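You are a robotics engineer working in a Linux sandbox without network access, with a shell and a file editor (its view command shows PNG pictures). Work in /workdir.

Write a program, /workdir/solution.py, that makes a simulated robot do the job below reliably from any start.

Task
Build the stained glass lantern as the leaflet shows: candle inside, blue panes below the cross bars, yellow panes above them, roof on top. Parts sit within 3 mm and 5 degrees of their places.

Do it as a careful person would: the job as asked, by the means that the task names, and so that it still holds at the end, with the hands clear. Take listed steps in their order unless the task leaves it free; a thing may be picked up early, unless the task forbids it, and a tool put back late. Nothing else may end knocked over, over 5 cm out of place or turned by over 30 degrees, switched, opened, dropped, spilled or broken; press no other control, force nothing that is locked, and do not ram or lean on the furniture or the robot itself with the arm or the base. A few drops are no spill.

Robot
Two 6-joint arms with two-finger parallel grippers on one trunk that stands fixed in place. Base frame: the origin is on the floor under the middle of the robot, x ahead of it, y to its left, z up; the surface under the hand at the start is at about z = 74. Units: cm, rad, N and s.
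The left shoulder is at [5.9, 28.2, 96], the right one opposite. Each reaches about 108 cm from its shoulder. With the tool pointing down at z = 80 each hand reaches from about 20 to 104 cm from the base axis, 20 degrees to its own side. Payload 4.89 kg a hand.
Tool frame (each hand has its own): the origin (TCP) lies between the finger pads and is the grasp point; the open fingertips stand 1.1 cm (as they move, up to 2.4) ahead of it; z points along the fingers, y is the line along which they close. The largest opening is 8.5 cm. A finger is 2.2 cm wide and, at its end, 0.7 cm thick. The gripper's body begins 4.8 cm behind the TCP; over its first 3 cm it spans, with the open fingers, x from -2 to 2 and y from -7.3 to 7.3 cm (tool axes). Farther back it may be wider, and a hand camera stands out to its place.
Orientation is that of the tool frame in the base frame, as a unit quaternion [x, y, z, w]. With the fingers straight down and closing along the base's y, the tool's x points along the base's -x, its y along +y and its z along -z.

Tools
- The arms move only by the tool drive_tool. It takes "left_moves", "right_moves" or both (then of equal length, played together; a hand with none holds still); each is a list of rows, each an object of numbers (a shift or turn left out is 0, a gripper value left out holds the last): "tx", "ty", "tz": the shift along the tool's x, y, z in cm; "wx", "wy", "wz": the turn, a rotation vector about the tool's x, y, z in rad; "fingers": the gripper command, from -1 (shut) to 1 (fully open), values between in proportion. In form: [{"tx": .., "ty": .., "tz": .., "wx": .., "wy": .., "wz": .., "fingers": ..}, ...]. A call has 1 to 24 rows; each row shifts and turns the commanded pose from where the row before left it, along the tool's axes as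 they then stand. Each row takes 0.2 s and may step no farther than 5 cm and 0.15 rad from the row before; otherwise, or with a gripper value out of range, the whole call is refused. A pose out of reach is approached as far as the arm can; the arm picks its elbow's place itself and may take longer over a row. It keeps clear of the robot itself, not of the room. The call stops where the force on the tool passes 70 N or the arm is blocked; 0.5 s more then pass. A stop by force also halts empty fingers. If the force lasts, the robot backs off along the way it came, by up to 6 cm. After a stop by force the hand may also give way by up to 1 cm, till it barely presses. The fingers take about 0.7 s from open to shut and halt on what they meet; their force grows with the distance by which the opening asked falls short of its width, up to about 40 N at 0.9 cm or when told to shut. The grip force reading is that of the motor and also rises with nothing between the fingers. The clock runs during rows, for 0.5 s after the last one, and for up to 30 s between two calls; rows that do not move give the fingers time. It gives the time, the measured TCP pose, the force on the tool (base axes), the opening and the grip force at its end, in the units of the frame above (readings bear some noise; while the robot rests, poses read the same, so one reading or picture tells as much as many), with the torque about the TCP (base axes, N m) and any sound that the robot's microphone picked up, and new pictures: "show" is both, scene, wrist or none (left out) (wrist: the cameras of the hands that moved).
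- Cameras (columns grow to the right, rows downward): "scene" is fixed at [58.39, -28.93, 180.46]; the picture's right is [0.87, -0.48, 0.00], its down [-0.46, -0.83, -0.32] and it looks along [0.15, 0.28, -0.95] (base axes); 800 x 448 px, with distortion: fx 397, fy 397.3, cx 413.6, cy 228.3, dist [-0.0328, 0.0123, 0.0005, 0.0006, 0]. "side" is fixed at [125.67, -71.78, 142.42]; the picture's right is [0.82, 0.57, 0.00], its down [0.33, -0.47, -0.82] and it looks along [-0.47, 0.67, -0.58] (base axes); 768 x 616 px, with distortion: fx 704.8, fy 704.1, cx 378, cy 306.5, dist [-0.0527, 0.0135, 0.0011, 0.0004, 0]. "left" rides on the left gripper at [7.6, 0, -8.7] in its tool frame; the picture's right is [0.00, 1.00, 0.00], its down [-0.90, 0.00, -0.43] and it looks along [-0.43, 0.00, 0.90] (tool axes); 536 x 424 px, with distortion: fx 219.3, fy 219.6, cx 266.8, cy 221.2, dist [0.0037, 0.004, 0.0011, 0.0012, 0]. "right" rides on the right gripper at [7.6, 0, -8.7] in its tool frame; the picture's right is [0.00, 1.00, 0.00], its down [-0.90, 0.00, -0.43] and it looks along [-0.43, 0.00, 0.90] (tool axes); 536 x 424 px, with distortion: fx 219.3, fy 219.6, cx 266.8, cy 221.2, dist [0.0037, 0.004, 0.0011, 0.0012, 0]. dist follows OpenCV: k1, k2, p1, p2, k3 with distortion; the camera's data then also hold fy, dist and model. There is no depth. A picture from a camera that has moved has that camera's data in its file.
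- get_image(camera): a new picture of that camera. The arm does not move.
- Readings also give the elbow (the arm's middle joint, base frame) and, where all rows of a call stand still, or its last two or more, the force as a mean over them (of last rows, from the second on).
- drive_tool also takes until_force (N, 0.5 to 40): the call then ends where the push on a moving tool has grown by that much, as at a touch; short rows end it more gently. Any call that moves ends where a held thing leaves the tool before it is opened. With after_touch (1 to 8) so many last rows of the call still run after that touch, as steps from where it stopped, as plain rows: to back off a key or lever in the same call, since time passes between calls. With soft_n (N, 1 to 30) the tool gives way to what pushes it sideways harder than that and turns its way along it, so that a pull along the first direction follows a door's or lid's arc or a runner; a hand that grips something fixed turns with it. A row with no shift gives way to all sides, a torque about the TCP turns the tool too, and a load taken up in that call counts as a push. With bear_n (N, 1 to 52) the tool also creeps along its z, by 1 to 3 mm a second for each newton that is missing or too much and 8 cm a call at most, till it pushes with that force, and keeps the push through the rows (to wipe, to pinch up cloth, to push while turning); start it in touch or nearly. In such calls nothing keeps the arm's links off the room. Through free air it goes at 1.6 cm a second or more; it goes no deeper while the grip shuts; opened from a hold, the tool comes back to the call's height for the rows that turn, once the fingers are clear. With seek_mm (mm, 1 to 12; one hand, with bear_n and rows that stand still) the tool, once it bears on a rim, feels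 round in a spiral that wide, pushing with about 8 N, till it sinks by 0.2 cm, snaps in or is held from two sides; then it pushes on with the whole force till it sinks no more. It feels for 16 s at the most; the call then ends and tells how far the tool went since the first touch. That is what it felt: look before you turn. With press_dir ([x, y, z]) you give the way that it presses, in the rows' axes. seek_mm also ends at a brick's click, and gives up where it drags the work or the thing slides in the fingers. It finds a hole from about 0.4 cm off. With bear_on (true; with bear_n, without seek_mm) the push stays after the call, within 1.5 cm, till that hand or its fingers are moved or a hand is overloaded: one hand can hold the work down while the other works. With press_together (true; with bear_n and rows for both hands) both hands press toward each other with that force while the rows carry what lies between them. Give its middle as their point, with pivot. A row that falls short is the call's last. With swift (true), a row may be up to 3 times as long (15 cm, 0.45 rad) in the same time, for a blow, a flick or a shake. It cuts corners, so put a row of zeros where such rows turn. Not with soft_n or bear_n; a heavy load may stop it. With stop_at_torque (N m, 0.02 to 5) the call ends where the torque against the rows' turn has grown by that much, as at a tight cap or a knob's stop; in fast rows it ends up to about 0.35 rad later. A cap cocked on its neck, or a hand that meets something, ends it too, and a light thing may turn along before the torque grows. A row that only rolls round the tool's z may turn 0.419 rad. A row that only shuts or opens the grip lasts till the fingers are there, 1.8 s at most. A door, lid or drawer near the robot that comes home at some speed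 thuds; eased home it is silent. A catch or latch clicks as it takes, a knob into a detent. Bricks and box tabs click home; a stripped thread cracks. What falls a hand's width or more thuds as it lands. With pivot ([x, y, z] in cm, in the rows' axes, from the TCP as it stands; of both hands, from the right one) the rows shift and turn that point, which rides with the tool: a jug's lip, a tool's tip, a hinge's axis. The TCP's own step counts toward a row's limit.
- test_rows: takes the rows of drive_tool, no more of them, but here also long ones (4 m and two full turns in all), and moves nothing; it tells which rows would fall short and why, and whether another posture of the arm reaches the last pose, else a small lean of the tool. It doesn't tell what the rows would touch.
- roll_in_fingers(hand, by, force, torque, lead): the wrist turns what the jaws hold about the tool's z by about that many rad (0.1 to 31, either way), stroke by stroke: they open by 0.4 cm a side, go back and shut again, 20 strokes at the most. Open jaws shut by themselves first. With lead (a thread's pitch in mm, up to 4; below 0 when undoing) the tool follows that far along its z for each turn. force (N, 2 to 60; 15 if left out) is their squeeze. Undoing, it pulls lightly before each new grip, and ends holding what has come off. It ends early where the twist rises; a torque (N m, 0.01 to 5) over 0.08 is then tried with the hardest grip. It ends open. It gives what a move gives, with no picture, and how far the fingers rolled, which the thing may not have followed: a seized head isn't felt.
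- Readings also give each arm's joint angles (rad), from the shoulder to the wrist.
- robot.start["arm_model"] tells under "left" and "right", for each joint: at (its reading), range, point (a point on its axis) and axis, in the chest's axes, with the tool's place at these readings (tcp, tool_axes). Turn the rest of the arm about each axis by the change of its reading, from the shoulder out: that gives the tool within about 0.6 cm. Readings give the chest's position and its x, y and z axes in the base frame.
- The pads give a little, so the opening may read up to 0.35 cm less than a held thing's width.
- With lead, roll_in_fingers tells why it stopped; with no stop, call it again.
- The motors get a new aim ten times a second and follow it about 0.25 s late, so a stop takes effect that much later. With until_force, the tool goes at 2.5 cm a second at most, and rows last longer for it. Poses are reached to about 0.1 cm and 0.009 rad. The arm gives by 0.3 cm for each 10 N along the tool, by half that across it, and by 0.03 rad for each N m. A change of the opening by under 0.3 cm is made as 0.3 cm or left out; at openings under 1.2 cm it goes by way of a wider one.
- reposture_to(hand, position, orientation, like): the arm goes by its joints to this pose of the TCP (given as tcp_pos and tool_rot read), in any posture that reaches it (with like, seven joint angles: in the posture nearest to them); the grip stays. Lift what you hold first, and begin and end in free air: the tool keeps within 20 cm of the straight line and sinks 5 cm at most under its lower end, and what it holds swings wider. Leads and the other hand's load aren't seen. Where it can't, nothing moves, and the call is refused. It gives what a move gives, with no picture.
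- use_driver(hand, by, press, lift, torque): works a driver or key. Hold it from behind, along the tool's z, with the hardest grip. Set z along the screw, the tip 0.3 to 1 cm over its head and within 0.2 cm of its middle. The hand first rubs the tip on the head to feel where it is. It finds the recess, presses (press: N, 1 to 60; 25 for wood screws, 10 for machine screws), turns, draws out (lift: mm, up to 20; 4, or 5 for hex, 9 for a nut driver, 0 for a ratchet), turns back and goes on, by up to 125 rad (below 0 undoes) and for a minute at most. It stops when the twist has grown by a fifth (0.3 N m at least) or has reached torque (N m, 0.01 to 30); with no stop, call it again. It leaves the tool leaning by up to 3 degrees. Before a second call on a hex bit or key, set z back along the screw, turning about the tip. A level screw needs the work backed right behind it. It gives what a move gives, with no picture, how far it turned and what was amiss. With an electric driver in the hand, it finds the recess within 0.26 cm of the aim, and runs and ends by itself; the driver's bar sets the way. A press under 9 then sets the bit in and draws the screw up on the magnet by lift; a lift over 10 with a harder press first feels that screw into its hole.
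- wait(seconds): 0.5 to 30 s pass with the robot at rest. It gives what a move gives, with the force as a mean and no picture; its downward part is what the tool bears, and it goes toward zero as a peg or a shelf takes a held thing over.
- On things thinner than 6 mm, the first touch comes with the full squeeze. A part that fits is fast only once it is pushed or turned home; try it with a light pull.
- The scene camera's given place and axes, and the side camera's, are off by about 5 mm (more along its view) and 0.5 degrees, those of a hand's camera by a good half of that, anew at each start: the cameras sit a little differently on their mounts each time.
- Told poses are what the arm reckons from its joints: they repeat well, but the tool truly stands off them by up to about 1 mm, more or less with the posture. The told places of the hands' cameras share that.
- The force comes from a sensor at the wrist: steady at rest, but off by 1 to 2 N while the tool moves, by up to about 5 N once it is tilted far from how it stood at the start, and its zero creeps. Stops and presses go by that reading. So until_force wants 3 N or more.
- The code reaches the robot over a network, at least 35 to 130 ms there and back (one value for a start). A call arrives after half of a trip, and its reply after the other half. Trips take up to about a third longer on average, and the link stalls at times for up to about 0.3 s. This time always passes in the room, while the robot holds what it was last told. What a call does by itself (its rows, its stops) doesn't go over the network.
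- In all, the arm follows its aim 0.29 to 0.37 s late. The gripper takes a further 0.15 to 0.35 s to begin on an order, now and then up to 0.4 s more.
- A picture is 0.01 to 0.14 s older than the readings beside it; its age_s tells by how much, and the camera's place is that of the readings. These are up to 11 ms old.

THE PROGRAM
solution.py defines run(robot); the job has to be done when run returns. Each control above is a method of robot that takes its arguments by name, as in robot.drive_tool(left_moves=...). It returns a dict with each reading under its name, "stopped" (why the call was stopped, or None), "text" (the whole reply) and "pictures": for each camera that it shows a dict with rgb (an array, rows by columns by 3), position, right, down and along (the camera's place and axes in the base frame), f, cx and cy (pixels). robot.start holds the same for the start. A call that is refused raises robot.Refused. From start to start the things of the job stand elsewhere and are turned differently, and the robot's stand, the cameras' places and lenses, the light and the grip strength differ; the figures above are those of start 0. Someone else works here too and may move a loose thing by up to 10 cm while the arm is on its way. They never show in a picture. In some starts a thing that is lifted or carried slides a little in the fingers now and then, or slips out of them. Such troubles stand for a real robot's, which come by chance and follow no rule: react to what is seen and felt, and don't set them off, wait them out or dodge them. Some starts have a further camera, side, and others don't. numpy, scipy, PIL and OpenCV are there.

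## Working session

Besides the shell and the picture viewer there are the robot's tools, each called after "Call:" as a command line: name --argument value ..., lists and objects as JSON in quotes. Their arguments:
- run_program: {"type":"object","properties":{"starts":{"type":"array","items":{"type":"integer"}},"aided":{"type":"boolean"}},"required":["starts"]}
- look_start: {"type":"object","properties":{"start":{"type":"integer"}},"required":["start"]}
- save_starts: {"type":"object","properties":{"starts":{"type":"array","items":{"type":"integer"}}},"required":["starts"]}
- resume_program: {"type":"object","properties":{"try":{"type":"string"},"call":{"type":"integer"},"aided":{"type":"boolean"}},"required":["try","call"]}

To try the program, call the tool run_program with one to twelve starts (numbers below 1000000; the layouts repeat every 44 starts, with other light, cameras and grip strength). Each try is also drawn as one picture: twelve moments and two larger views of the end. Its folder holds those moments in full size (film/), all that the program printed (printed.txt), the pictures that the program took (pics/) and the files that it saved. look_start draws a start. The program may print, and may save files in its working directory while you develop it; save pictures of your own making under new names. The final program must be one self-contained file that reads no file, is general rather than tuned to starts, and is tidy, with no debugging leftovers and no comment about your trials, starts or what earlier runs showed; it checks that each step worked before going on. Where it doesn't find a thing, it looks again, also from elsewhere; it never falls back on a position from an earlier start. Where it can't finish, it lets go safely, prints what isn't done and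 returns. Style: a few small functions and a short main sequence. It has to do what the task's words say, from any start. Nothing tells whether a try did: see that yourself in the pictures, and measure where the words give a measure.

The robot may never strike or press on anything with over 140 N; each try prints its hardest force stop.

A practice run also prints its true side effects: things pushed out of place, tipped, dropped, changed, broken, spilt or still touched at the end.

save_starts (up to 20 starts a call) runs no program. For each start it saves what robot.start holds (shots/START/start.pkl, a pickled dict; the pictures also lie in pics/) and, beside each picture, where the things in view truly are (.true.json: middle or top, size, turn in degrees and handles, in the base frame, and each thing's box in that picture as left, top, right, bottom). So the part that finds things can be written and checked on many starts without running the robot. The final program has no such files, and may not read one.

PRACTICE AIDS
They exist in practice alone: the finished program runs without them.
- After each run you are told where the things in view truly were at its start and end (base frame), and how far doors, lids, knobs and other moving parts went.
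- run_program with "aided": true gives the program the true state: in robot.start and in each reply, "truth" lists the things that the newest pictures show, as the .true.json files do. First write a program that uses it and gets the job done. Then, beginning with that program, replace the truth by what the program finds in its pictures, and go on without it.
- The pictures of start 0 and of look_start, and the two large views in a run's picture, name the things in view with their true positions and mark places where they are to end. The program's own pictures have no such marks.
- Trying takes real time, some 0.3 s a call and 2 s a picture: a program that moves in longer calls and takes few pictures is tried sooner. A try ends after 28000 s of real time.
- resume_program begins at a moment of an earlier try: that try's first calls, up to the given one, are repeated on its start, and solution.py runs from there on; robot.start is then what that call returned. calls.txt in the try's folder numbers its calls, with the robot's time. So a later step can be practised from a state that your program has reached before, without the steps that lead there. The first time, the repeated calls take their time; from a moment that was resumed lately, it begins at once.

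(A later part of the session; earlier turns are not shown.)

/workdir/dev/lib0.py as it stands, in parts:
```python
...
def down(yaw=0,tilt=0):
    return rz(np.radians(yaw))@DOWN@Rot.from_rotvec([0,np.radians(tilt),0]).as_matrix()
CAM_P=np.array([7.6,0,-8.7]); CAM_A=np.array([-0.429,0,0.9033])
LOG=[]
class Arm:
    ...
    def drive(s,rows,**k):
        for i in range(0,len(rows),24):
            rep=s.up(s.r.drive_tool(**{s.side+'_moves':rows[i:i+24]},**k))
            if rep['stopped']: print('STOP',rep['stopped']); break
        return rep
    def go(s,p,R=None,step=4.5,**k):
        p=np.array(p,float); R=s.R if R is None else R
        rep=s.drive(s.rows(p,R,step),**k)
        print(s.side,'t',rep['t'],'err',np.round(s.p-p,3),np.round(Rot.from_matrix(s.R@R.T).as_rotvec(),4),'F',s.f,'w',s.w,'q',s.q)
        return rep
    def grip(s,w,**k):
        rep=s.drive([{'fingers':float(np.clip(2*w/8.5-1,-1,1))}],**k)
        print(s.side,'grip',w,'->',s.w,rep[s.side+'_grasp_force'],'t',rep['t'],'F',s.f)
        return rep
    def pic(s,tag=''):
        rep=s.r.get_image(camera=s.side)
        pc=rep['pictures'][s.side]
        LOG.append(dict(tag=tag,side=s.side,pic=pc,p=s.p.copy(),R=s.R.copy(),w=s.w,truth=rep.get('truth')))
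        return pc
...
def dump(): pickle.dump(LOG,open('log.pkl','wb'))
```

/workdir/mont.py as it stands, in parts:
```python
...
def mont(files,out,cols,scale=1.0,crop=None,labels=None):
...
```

View /tmp/a.png

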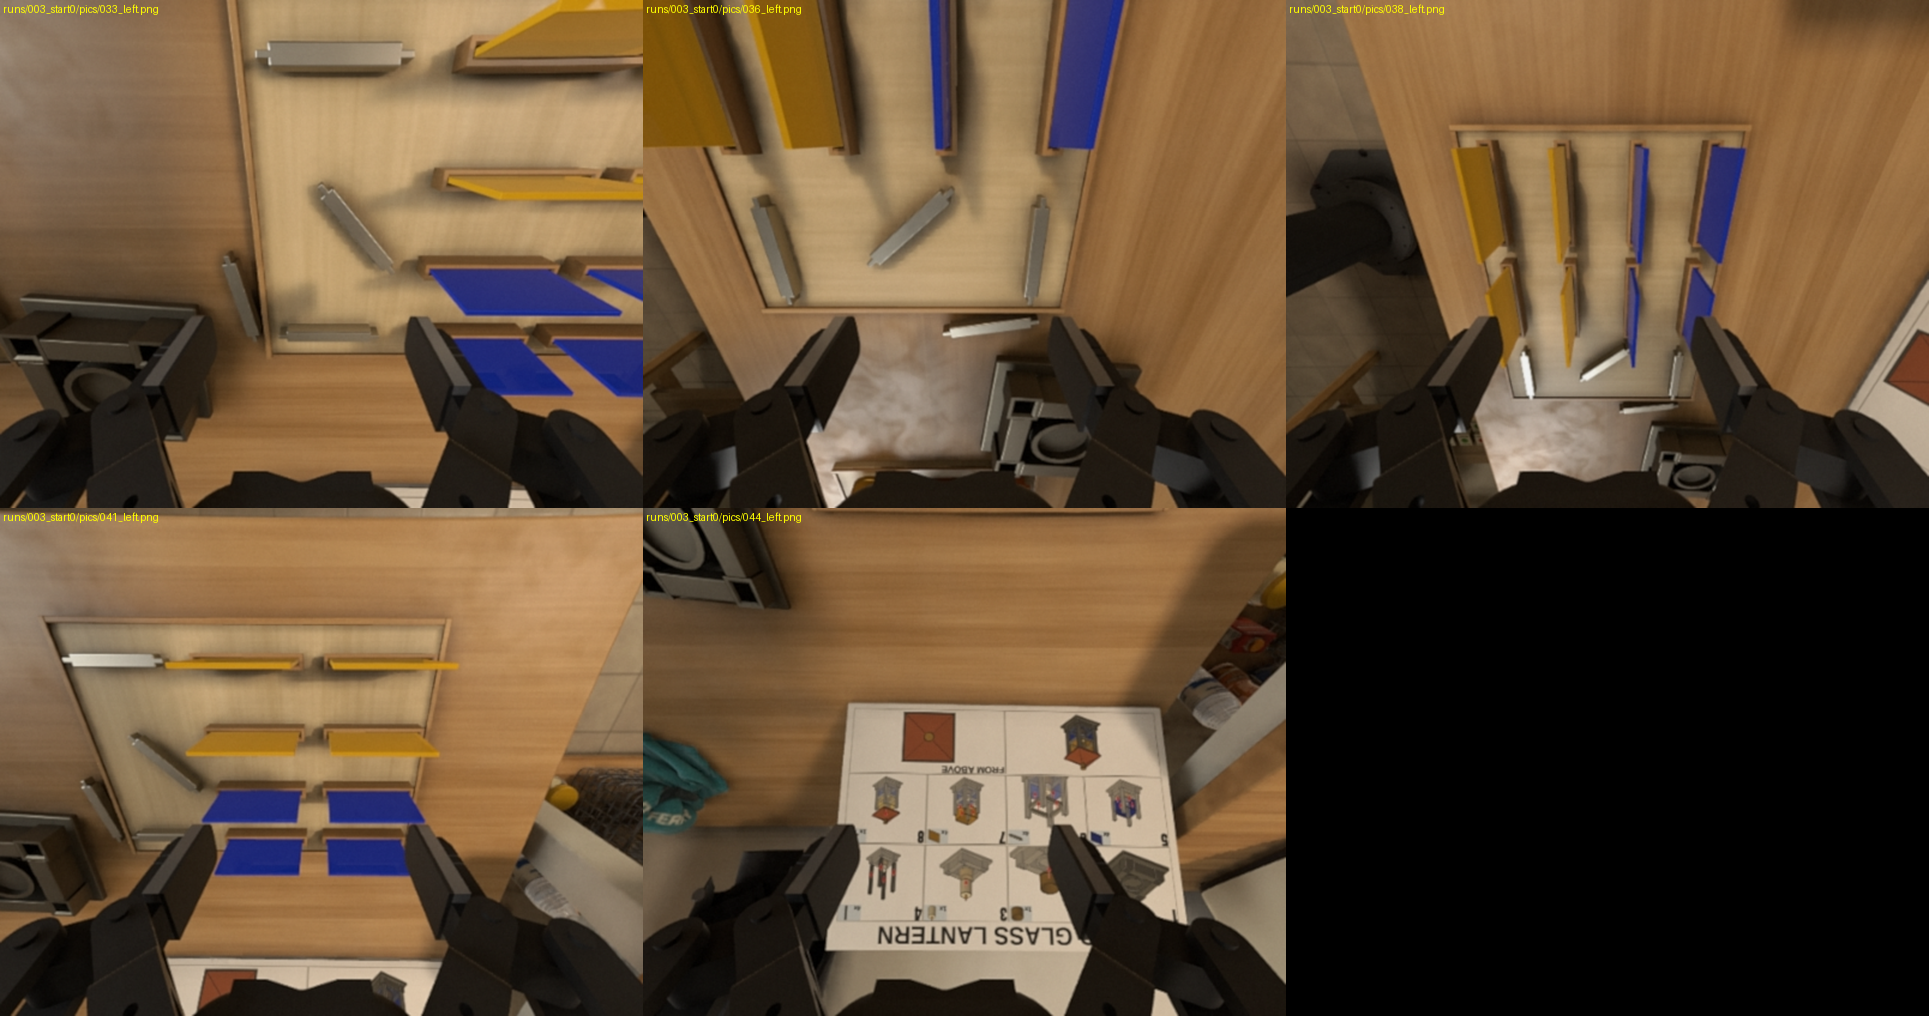

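View /tmp/b.png

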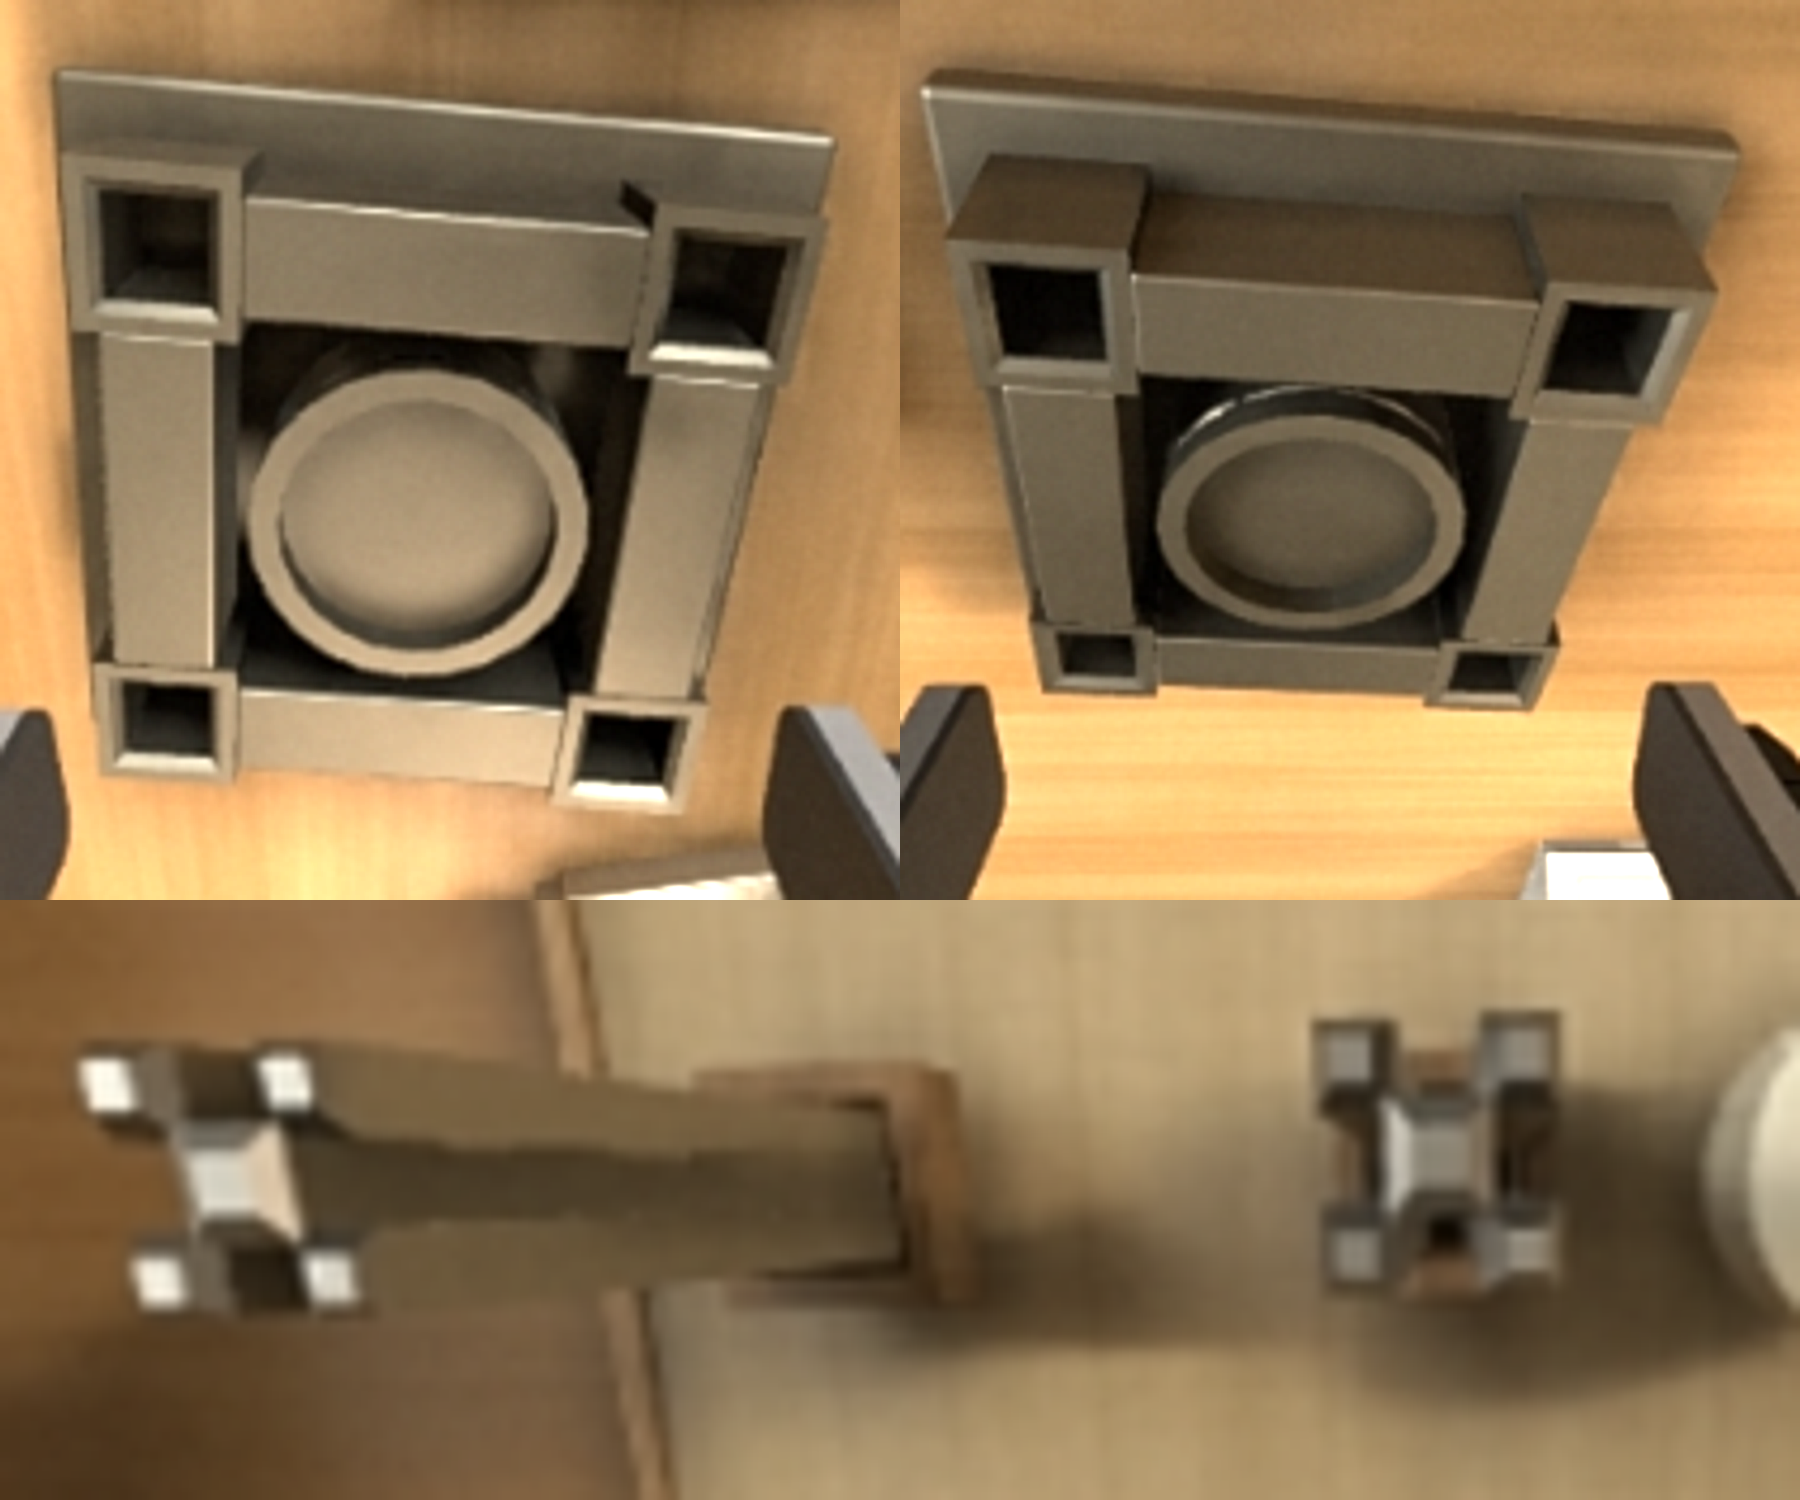

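```bash
cd /workdir/dev && cat > meas.py <<'E'
import numpy as np, cv2, pickle
from scipy.spatial.transform import Rotation as Rot
from scipy.ndimage import map_coordinates, gaussian_filter
from scipy.optimize import least_squares
def rz(a): return Rot.from_rotvec([0,0,a]).as_matrix()
def campose(pc,m):
    A=np.array([pc['right'],pc['down'],pc['along']]).T
    U,_,V=np.linalg.svd(A); A=U@V
    return np.array(pc['position'])+A@m[:3], A@Rot.from_rotvec(m[3:6]).as_matrix()
def proj(pc,m,P):
    c,A=campose(pc,m); q=(P-c)@A; x=q[...,0]/q[...,2]; y=q[...,1]/q[...,2]
    k1,k2,p1,p2,k3=pc['dist']; r=x*x+y*y; g=1+r*(k1+r*(k2+r*k3))
    return np.stack([pc['f']*(x*g+2*p1*x*y+p2*(r+2*x*x))+pc['cx'],pc['fy']*(y*g+p1*(r+2*y*y)+2*p2*x*y)+pc['cy']],-1)
def rect(pc,m,o,ex,ey,hw,hh,res=80,gain=1.0,grid=1.0):
    u,v=np.meshgrid(np.arange(-hw*res,hw*res+1)/res,np.arange(-hh*res,hh*res+1)/res)
    P=np.array(o)+u[...,None]*np.array(ex)-v[...,None]*np.array(ey)
    uv=proj(pc,m,P).astype(np.float32)
    im=cv2.remap(pc['rgb'],uv[...,0],uv[...,1],cv2.INTER_CUBIC)
    im=np.clip(im*gain,0,255).astype(np.uint8)
    if grid:
        for gx in np.arange(-np.floor(hw/grid),hw/grid+1e-6)*grid:
            for gy in np.arange(-np.floor(hh/grid),hh/grid+1e-6)*grid:
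                cv2.circle(im,(int((gx+hw)*res),int((hh-gy)*res)),2,(255,0,0) if gx*gy else (0,255,0),-1)
    return im
def square(cx,cy,z,hx,hy,n=6,f=0.8):
    t=np.linspace(-f,f,n);P=[];T=[]
    for s in(-1,1):
        P+= [[cx+a*hx,cy+s*hy,z] for a in t]; T+=[[1,0,0]]*n
        P+= [[cx+s*hx,cy+a*hy,z] for a in t]; T+=[[0,1,0]]*n
    return np.array(P,float),np.array(T,float)
def circle(z,r,n=40):
    a=np.arange(n)*2*np.pi/n
    return np.c_[r*np.cos(a),r*np.sin(a),z+0*a],np.c_[-np.sin(a),np.cos(a),0*a]
def cat(l): return np.vstack([a for a,b in l]),np.vstack([b for a,b in l])
def search(pc,m,P,T,rad):
    uv=proj(pc,m,P); t=proj(pc,m,P+0.01*T)-uv; t/=np.linalg.norm(t,axis=1)[:,None]; n=t[:,::-1]*[1,-1]
    s=np.arange(-rad-.5,rad+.51,0.25)
    if 'lin' not in pc: pc['lin']=gaussian_filter(pc['rgb'].astype(float),(.5,.5,0))
    q=uv[:,None,None]+s[None,:,None,None]*n[:,None,None]+np.array([-1,0,1])[None,None,:,None]*t[:,None,None]
    v=np.stack([map_coordinates(pc['lin'][...,c],[q[...,1],q[...,0]],order=1,mode='nearest') for c in range(3)],-1).mean(2)
    g=np.linalg.norm(v[:,4:]-v[:,:-4],axis=2); s=s[2:-2]
    k=np.argmax(g*np.exp(-.5*(s/rad)**2),1); i=np.arange(len(k)); k=np.clip(k,1,len(s)-2)
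    a,b,c=g[i,k-1],g[i,k],g[i,k+1]; d=np.clip(.5*(a-c)/(a-2*b+c-1e-9),-1,1)
    ok=(b>=a*.98)&(b>=c*.98)&(b>4)&(uv[:,0]>3)&(uv[:,0]<532)&(uv[:,1]>3)&(uv[:,1]<420)
    return uv+n*(s[k]+d*.25)[:,None],n,ok*np.minimum(1,b/15)
def fit(pcs,model,x0,sig,rads=(6,4,3,2,1.5,1.5)):
    """x = mount(6) + model params; model(x[6:], cam) -> P,T world"""
    x=x0.copy()
    for rad in rads:
        obs=[search(pc,x[:6],*model(x[6:],pc),rad) for pc in pcs]
        def res(x):
            return np.concatenate([((proj(pc,x[:6],model(x[6:],pc)[0])-u)*n).sum(1)*w for pc,(u,n,w) in zip(pcs,obs)]+[(x-x0)/sig*.3])
        r=least_squares(res,x,loss='cauchy',f_scale=rad/4,x_scale=sig); x=r.x
    print('med res',np.median(np.abs(r.fun[r.fun!=0])))
    return x
def draw(pc,m,P,s=5,pad=15,gain=1.3):
    uv=proj(pc,m,P); lo=np.maximum(0,uv.min(0)-pad).astype(int); hi=np.minimum([535,423],uv.max(0)+pad).astype(int)
    im=cv2.resize(pc['rgb'][lo[1]:hi[1],lo[0]:hi[0]],None,fx=s,fy=s,interpolation=cv2.INTER_CUBIC)
    im=np.clip(im*gain,0,255).astype(np.uint8)
    for p in (uv-lo+.5)*s-.5: cv2.circle(im,(int(round(p[0])),int(round(p[1]))),1,(0,255,0),-1)
    return im
E
cat > m1.py <<'E'
from meas import *
import sys; sys.path.append('..'); from mont import mont
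L=pickle.load(open('../runs/003_start0/log.pkl','rb'))
pcs=[l['pic'] for l in L if l['tag']=='foot']+[L[8]['pic']]
np.set_printoptions(precision=3,suppress=True)
names='x y z yaw a outer bore zb rout rin zr railw zrail plate zp'.split()
def model(v,pc):
    x,y,z,yaw,a,outer,bore,zb,rout,rin,zr,railw,zrail,plate,zp=v
    l=[]
    for sx in(-1,1):
        for sy in(-1,1):
            l+=[square(sx*a,sy*a,3.2,outer,outer),square(sx*a,sy*a,zb,bore,bore)]
        for s in (-1,1):
            t=np.linspace(-2.2,2.2,10)
            l+=[(np.c_[t,0*t+sx*a+s*railw,0*t+zrail],np.tile([1,0,0],(10,1))),(np.c_[0*t+sx*a+s*railw,t,0*t+zrail],np.tile([0,1,0],(10,1)))]
    l+=[circle(zr,rout),circle(zr,rin)]
    P,T=square(0,0,zp,plate,plate,20); k=((P@rz(yaw).T)@(np.array(pc['position'])-[88.4,-12.3,0])*1-P[:,2]*pc['position'][2])>20
    if 'k' not in pc: pc['k']=k
    l+=[(P[pc['k']],T[pc['k']])]
    P,T=cat(l); return P@rz(yaw).T+[x,y,z],T@rz(yaw).T
x0=np.r_[np.zeros(6),88.4,-12.3,74,np.radians(-5),3.8,1.25,0.77,2.9,2.55,2.1,3.2,.8,3.0,5.8,0.6]
sig=np.r_[[.3]*3,[.005]*3,.2,.2,.2,.02,[.1]*11]
x=fit(pcs,model,x0,sig)
print(x[:6]); print(dict(zip(names,x[6:].round(3).tolist())))
mont([draw(pc,x[:6],model(x[6:],pc)[0],s=4) for pc in pcs[1:]],'/tmp/a.png',3)
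np.save('mountR0.npy',x[:6])
E
python3 m1.py
```

```text
med res 0.18666100196704344
[-0.098 -0.271 -0.343 -0.006  0.005  0.004]
{'x': 88.28, 'y': -12.406, 'z': 73.824, 'yaw': -0.081, 'a': 3.803, 'outer': 1.128, 'bore': 0.719, 'zb': 3.031, 'rout': 2.505, 'rin': 2.505, 'zr': 3.198, 'railw': 0.788, 'zrail': 3.136, 'plate': 5.754, 'zp': 0.71}
```

View /tmp/a.png

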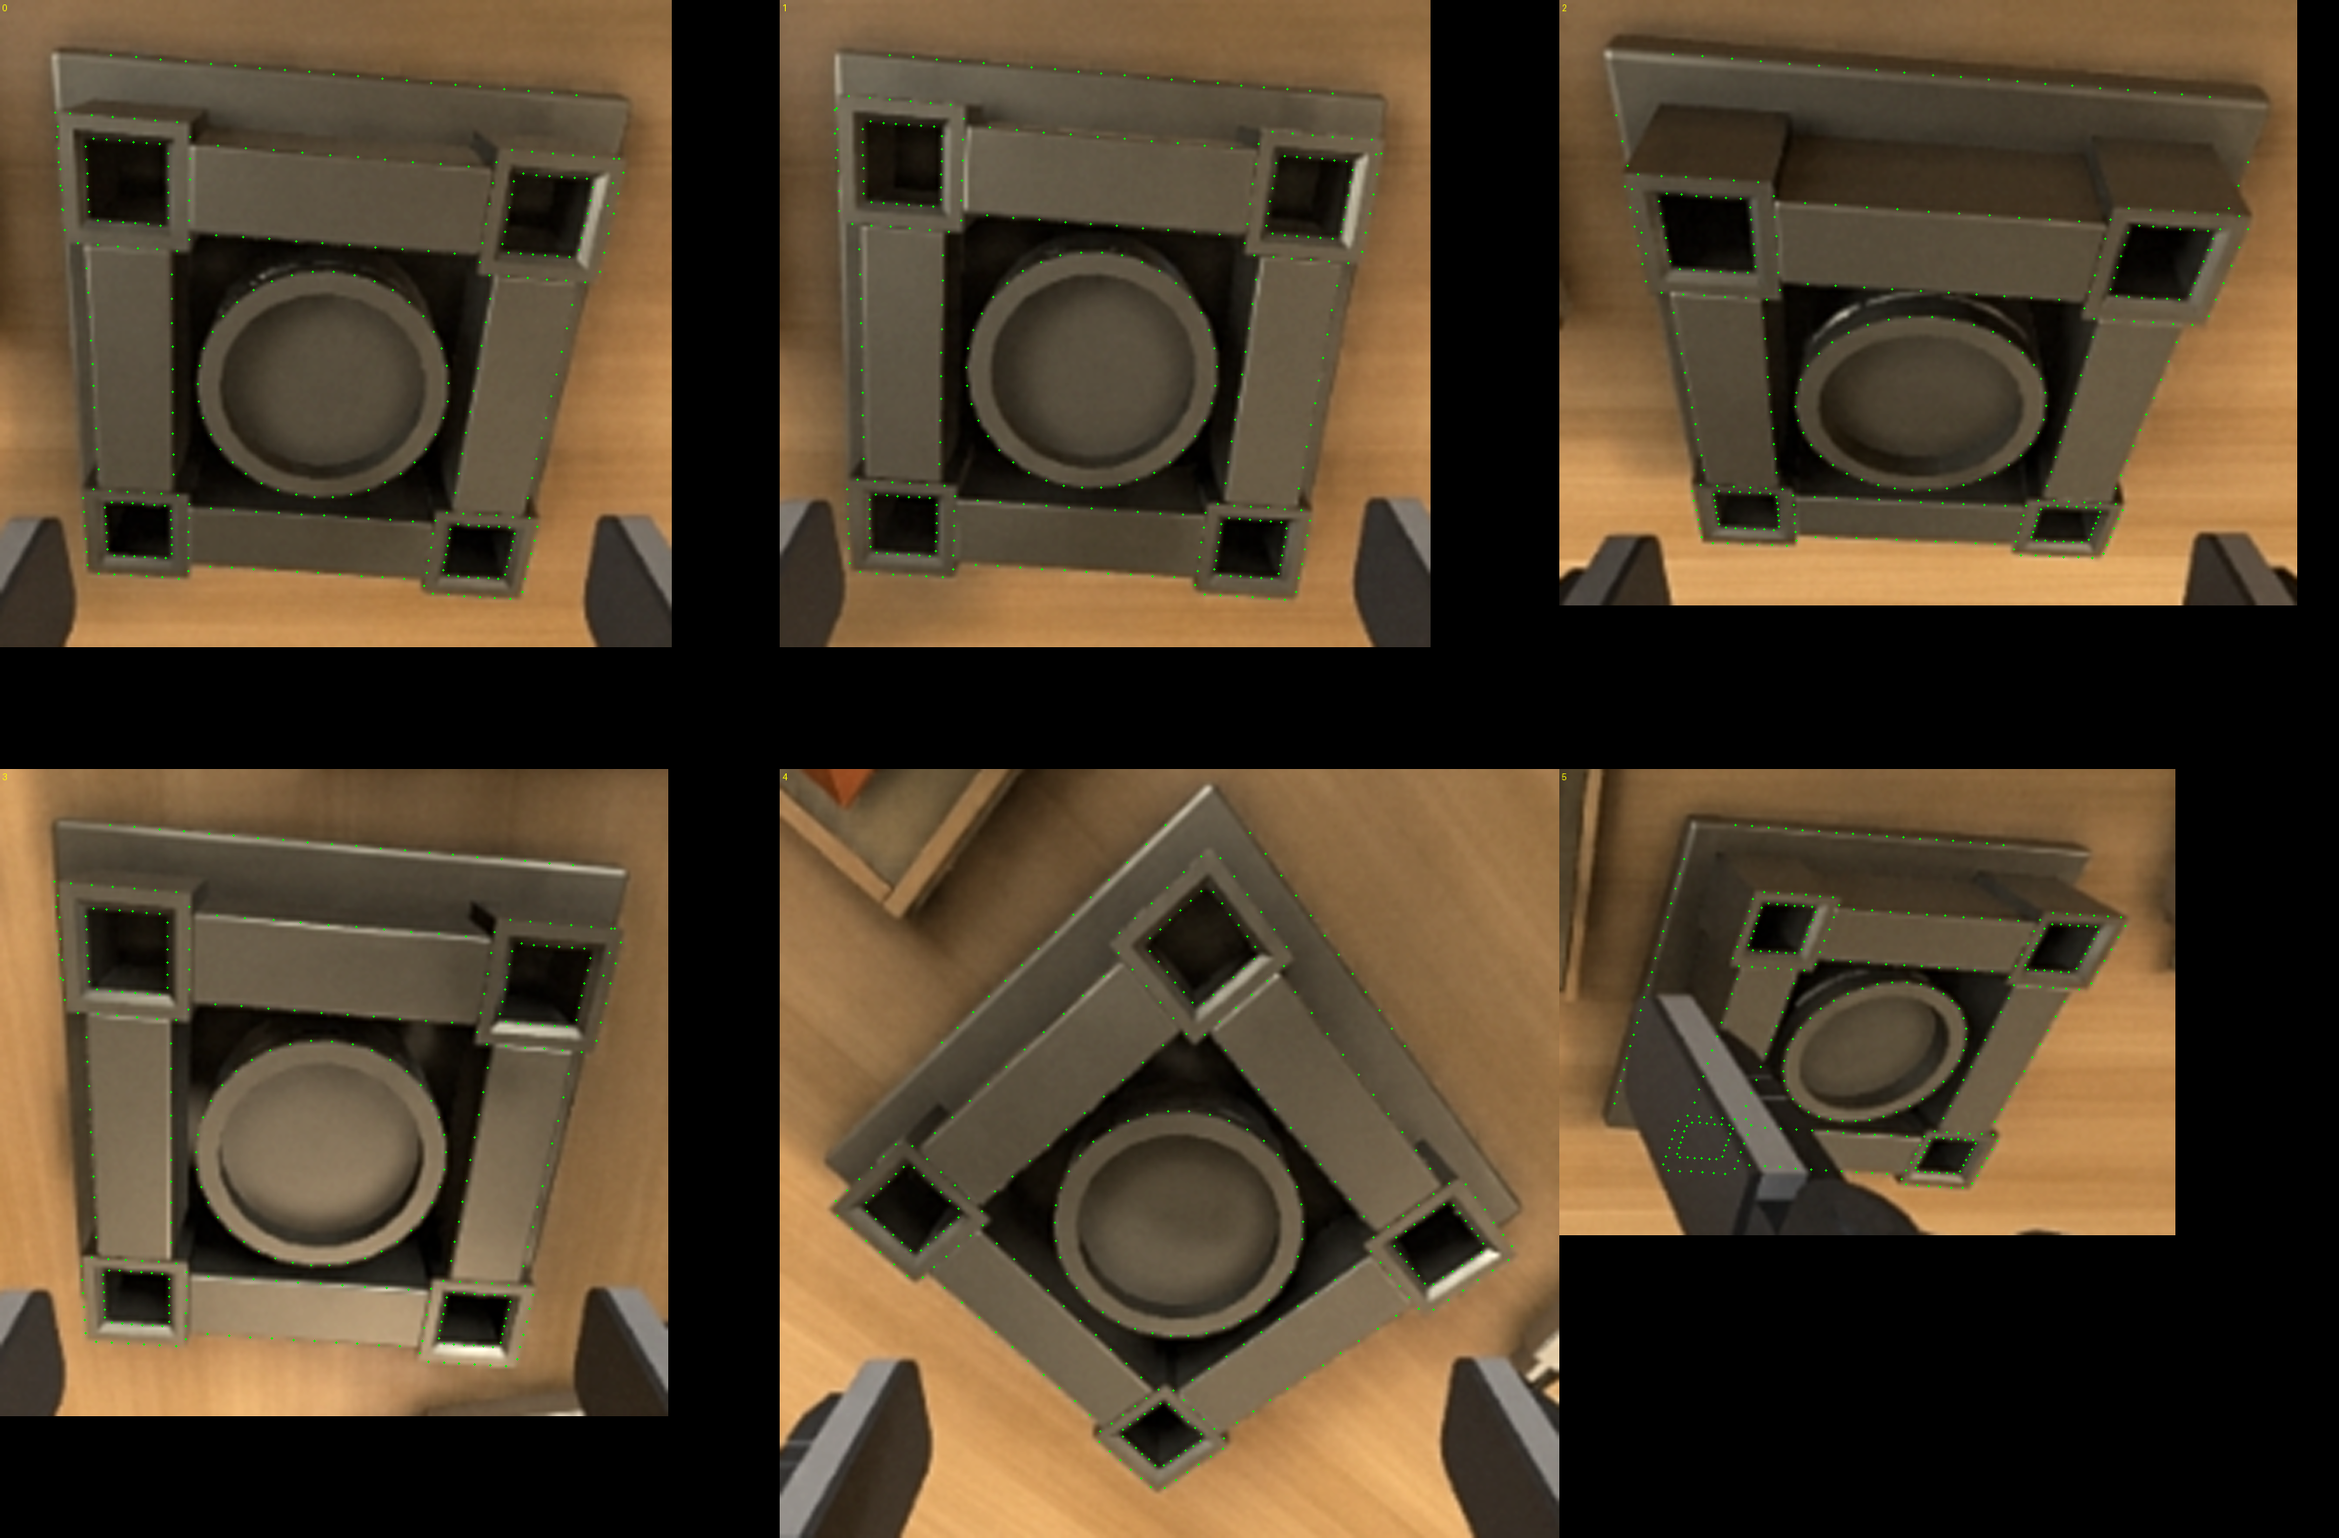

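```bash
cd /workdir/dev && cat > m2.py <<'E'
from meas import *
import sys; sys.path.append('..'); from mont import mont
L=pickle.load(open('../runs/003_start0/log.pkl','rb'))
m=np.load('mountR0.npy'); z0=-.17
A=rz(-.081)
ims=[rect(L[4]['pic'],m,[88.28,-12.406,77.2+z0],A[:,0],A[:,1],5,5,res=60,gain=1.6,grid=.5)]
ims+=[rect(L[8]['pic'],m,[70.7,-24.2,77.4+z0],[1,0,0],[0,1,0],2.5,2.5,res=120,gain=1.3,grid=.5)]
ims+=[rect(L[6]['pic'],m,[72.0,-38.7,89.6+z0],[1,0,0],[0,1,0],1.25,1.25,res=240,gain=1.3,grid=.25)]
ims+=[rect(L[8]['pic'],m,[72.0,-34,79.6+z0],[1,0,0],[0,1,0],2.5,2.5,res=120,gain=1.,grid=.5)]
ims+=[rect(L[8]['pic'],m,[82,-27,76+z0],[1,0,0],[0,1,0],7.5,7.5,res=40,gain=1.3,grid=1)]
ims+=[rect(L[10]['pic'],m*0,[77.3,4.7,75.6],rz(np.radians(41))[:,0],rz(np.radians(41))[:,1],4,4,res=75,gain=1.3,grid=.5)]
mont(ims,'/tmp/a.png',3)
E
python3 m2.py
```

```text
(no output)
```

View /tmp/a.png

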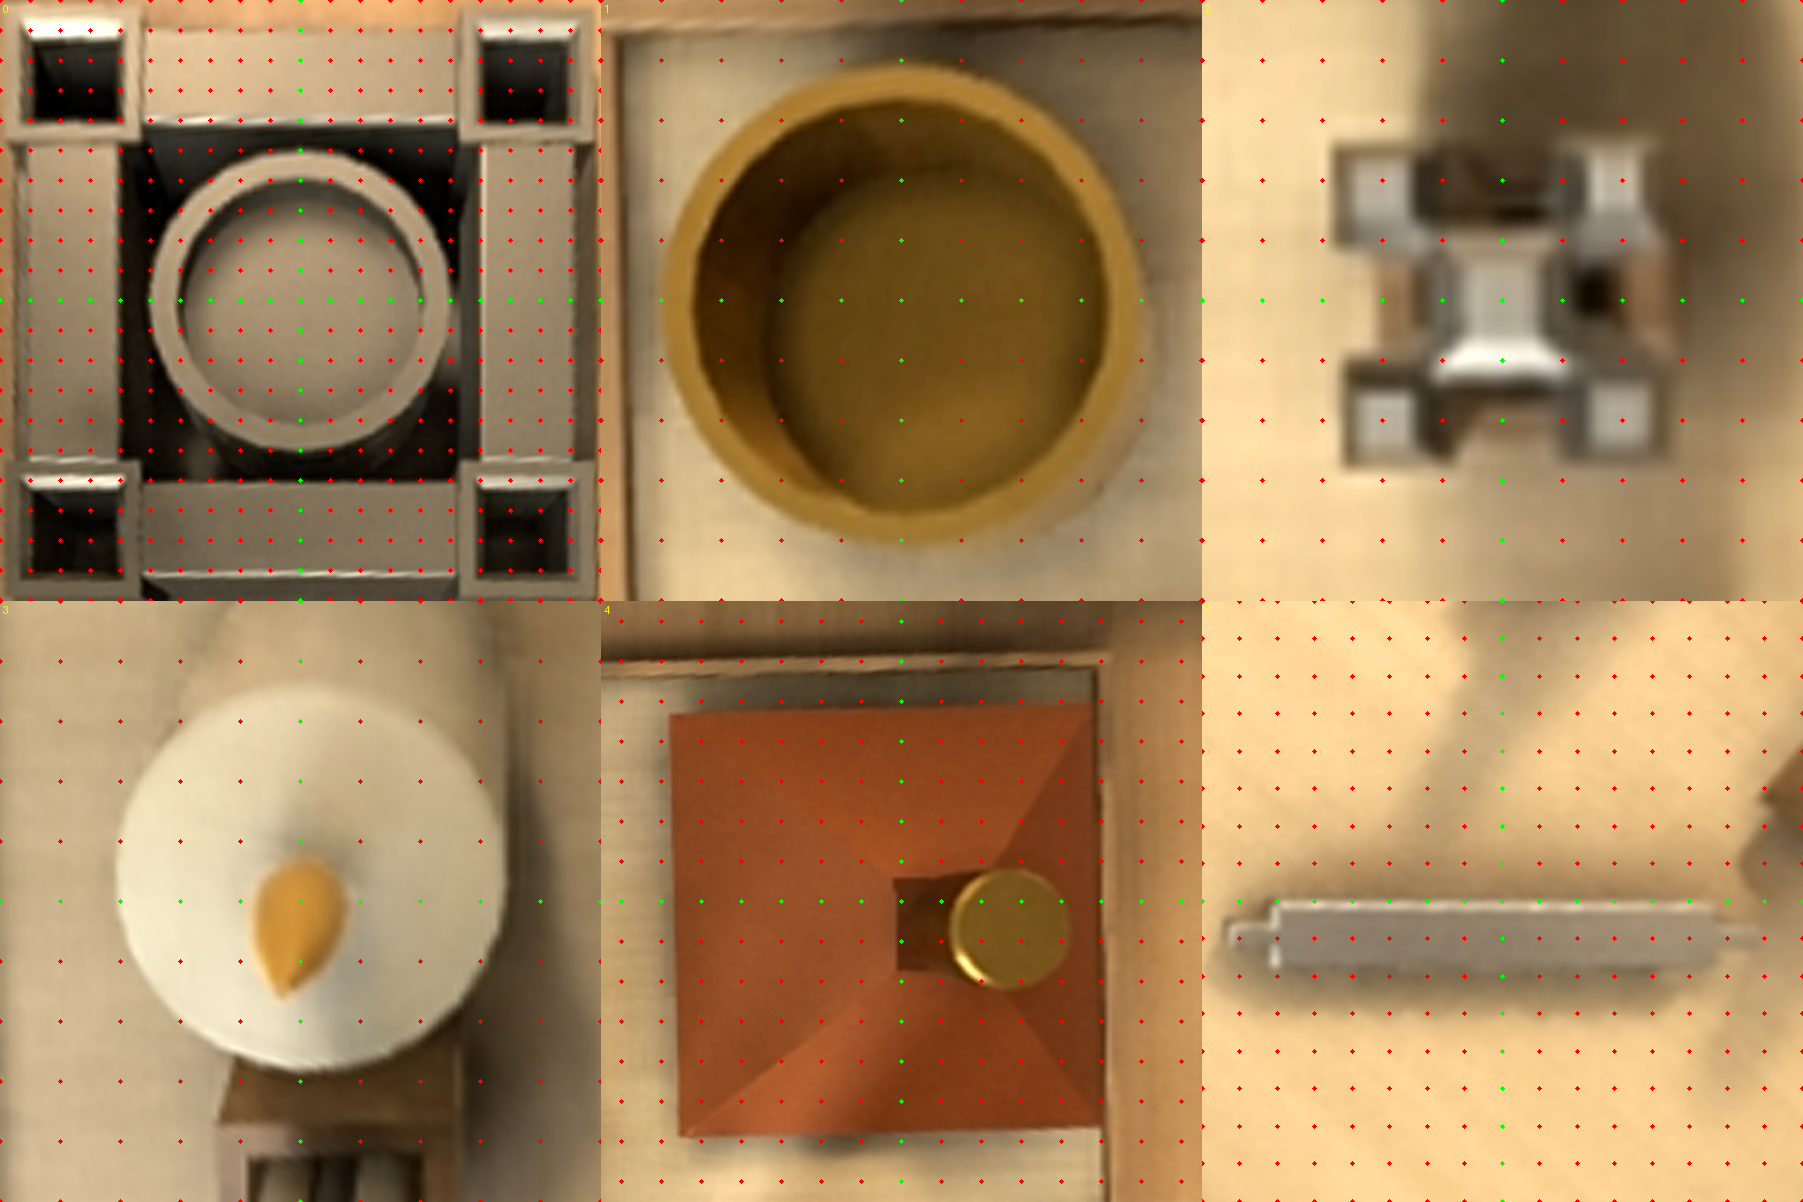

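```bash
cd /workdir/dev && cat >> lib0.py <<'E'
def camlook(cam,target,roll=0):
    """tool pose putting the camera at cam looking at target; roll=0: camera under the tool"""
    a=np.array(target,float)-cam; a/=np.linalg.norm(a)
    r=np.cross(a,[0,0,1.]); r/=np.linalg.norm(r); r=-r
    A=np.array([r,np.cross(a,r),a]).T@rz(np.radians(roll))
    C=np.array([[0,1,0],[-.9033,0,-.429],[-.429,0,.9033]]).T
    R=A@C.T
    return np.array(cam)-R@CAM_P,R
E
cat > e2.py <<'E'
def run(robot):
    L,R=Arm(robot,'left'),Arm(robot,'right')
    t0=time.time()
    def T(s): print('##',s,round(time.time()-t0,1),time.process_time())
    R.go([75,-10,100],down(0)); T('go')
    for rows in ([{}],[{}],[{'tx':.02}],[{'tx':.02}],[{'tx':.02}],[{'tx':-.02}],[{'tx':-.02}],[{'ty':.03}],[{'ty':.03}],[{'ty':-.03}],[{'tz':.05}],[{'tz':-.05}],[{'wy':.003}],[{'wy':-.003}],[{'tx':3}],[{}],[{'tx':-3},{},{}],[{}]):
        rep=R.drive(rows); print(rows,rep['t'],R.p,rep['right_tool_rot'],R.f)
    T('18 small')
    rep=robot.wait(seconds=5); print(rep['right_tcp_pos']); T('wait5')
    L.go(*camlook(np.array([60,12,108.]),[75,-10,104])); T('go')
    for yaw in (-56,34):
        R.go([75,-10,100],down(yaw)); T('go')
        for w in (8.5,3,0):
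            R.grip(w); L.pic(f'grip {yaw} {w}'); LOG[-1]['other']=(R.p.copy(),R.R.copy(),R.w)
            if yaw==34: R.pic('own')
        T('3 grips and pics')
    print(R.rep['text'])
    print(robot.test_rows(right_moves=[{'tx':-40}])['text'])
    dump()
E
cat lib0.py e2.py > ../solution.py
```

```text
(no output)
```

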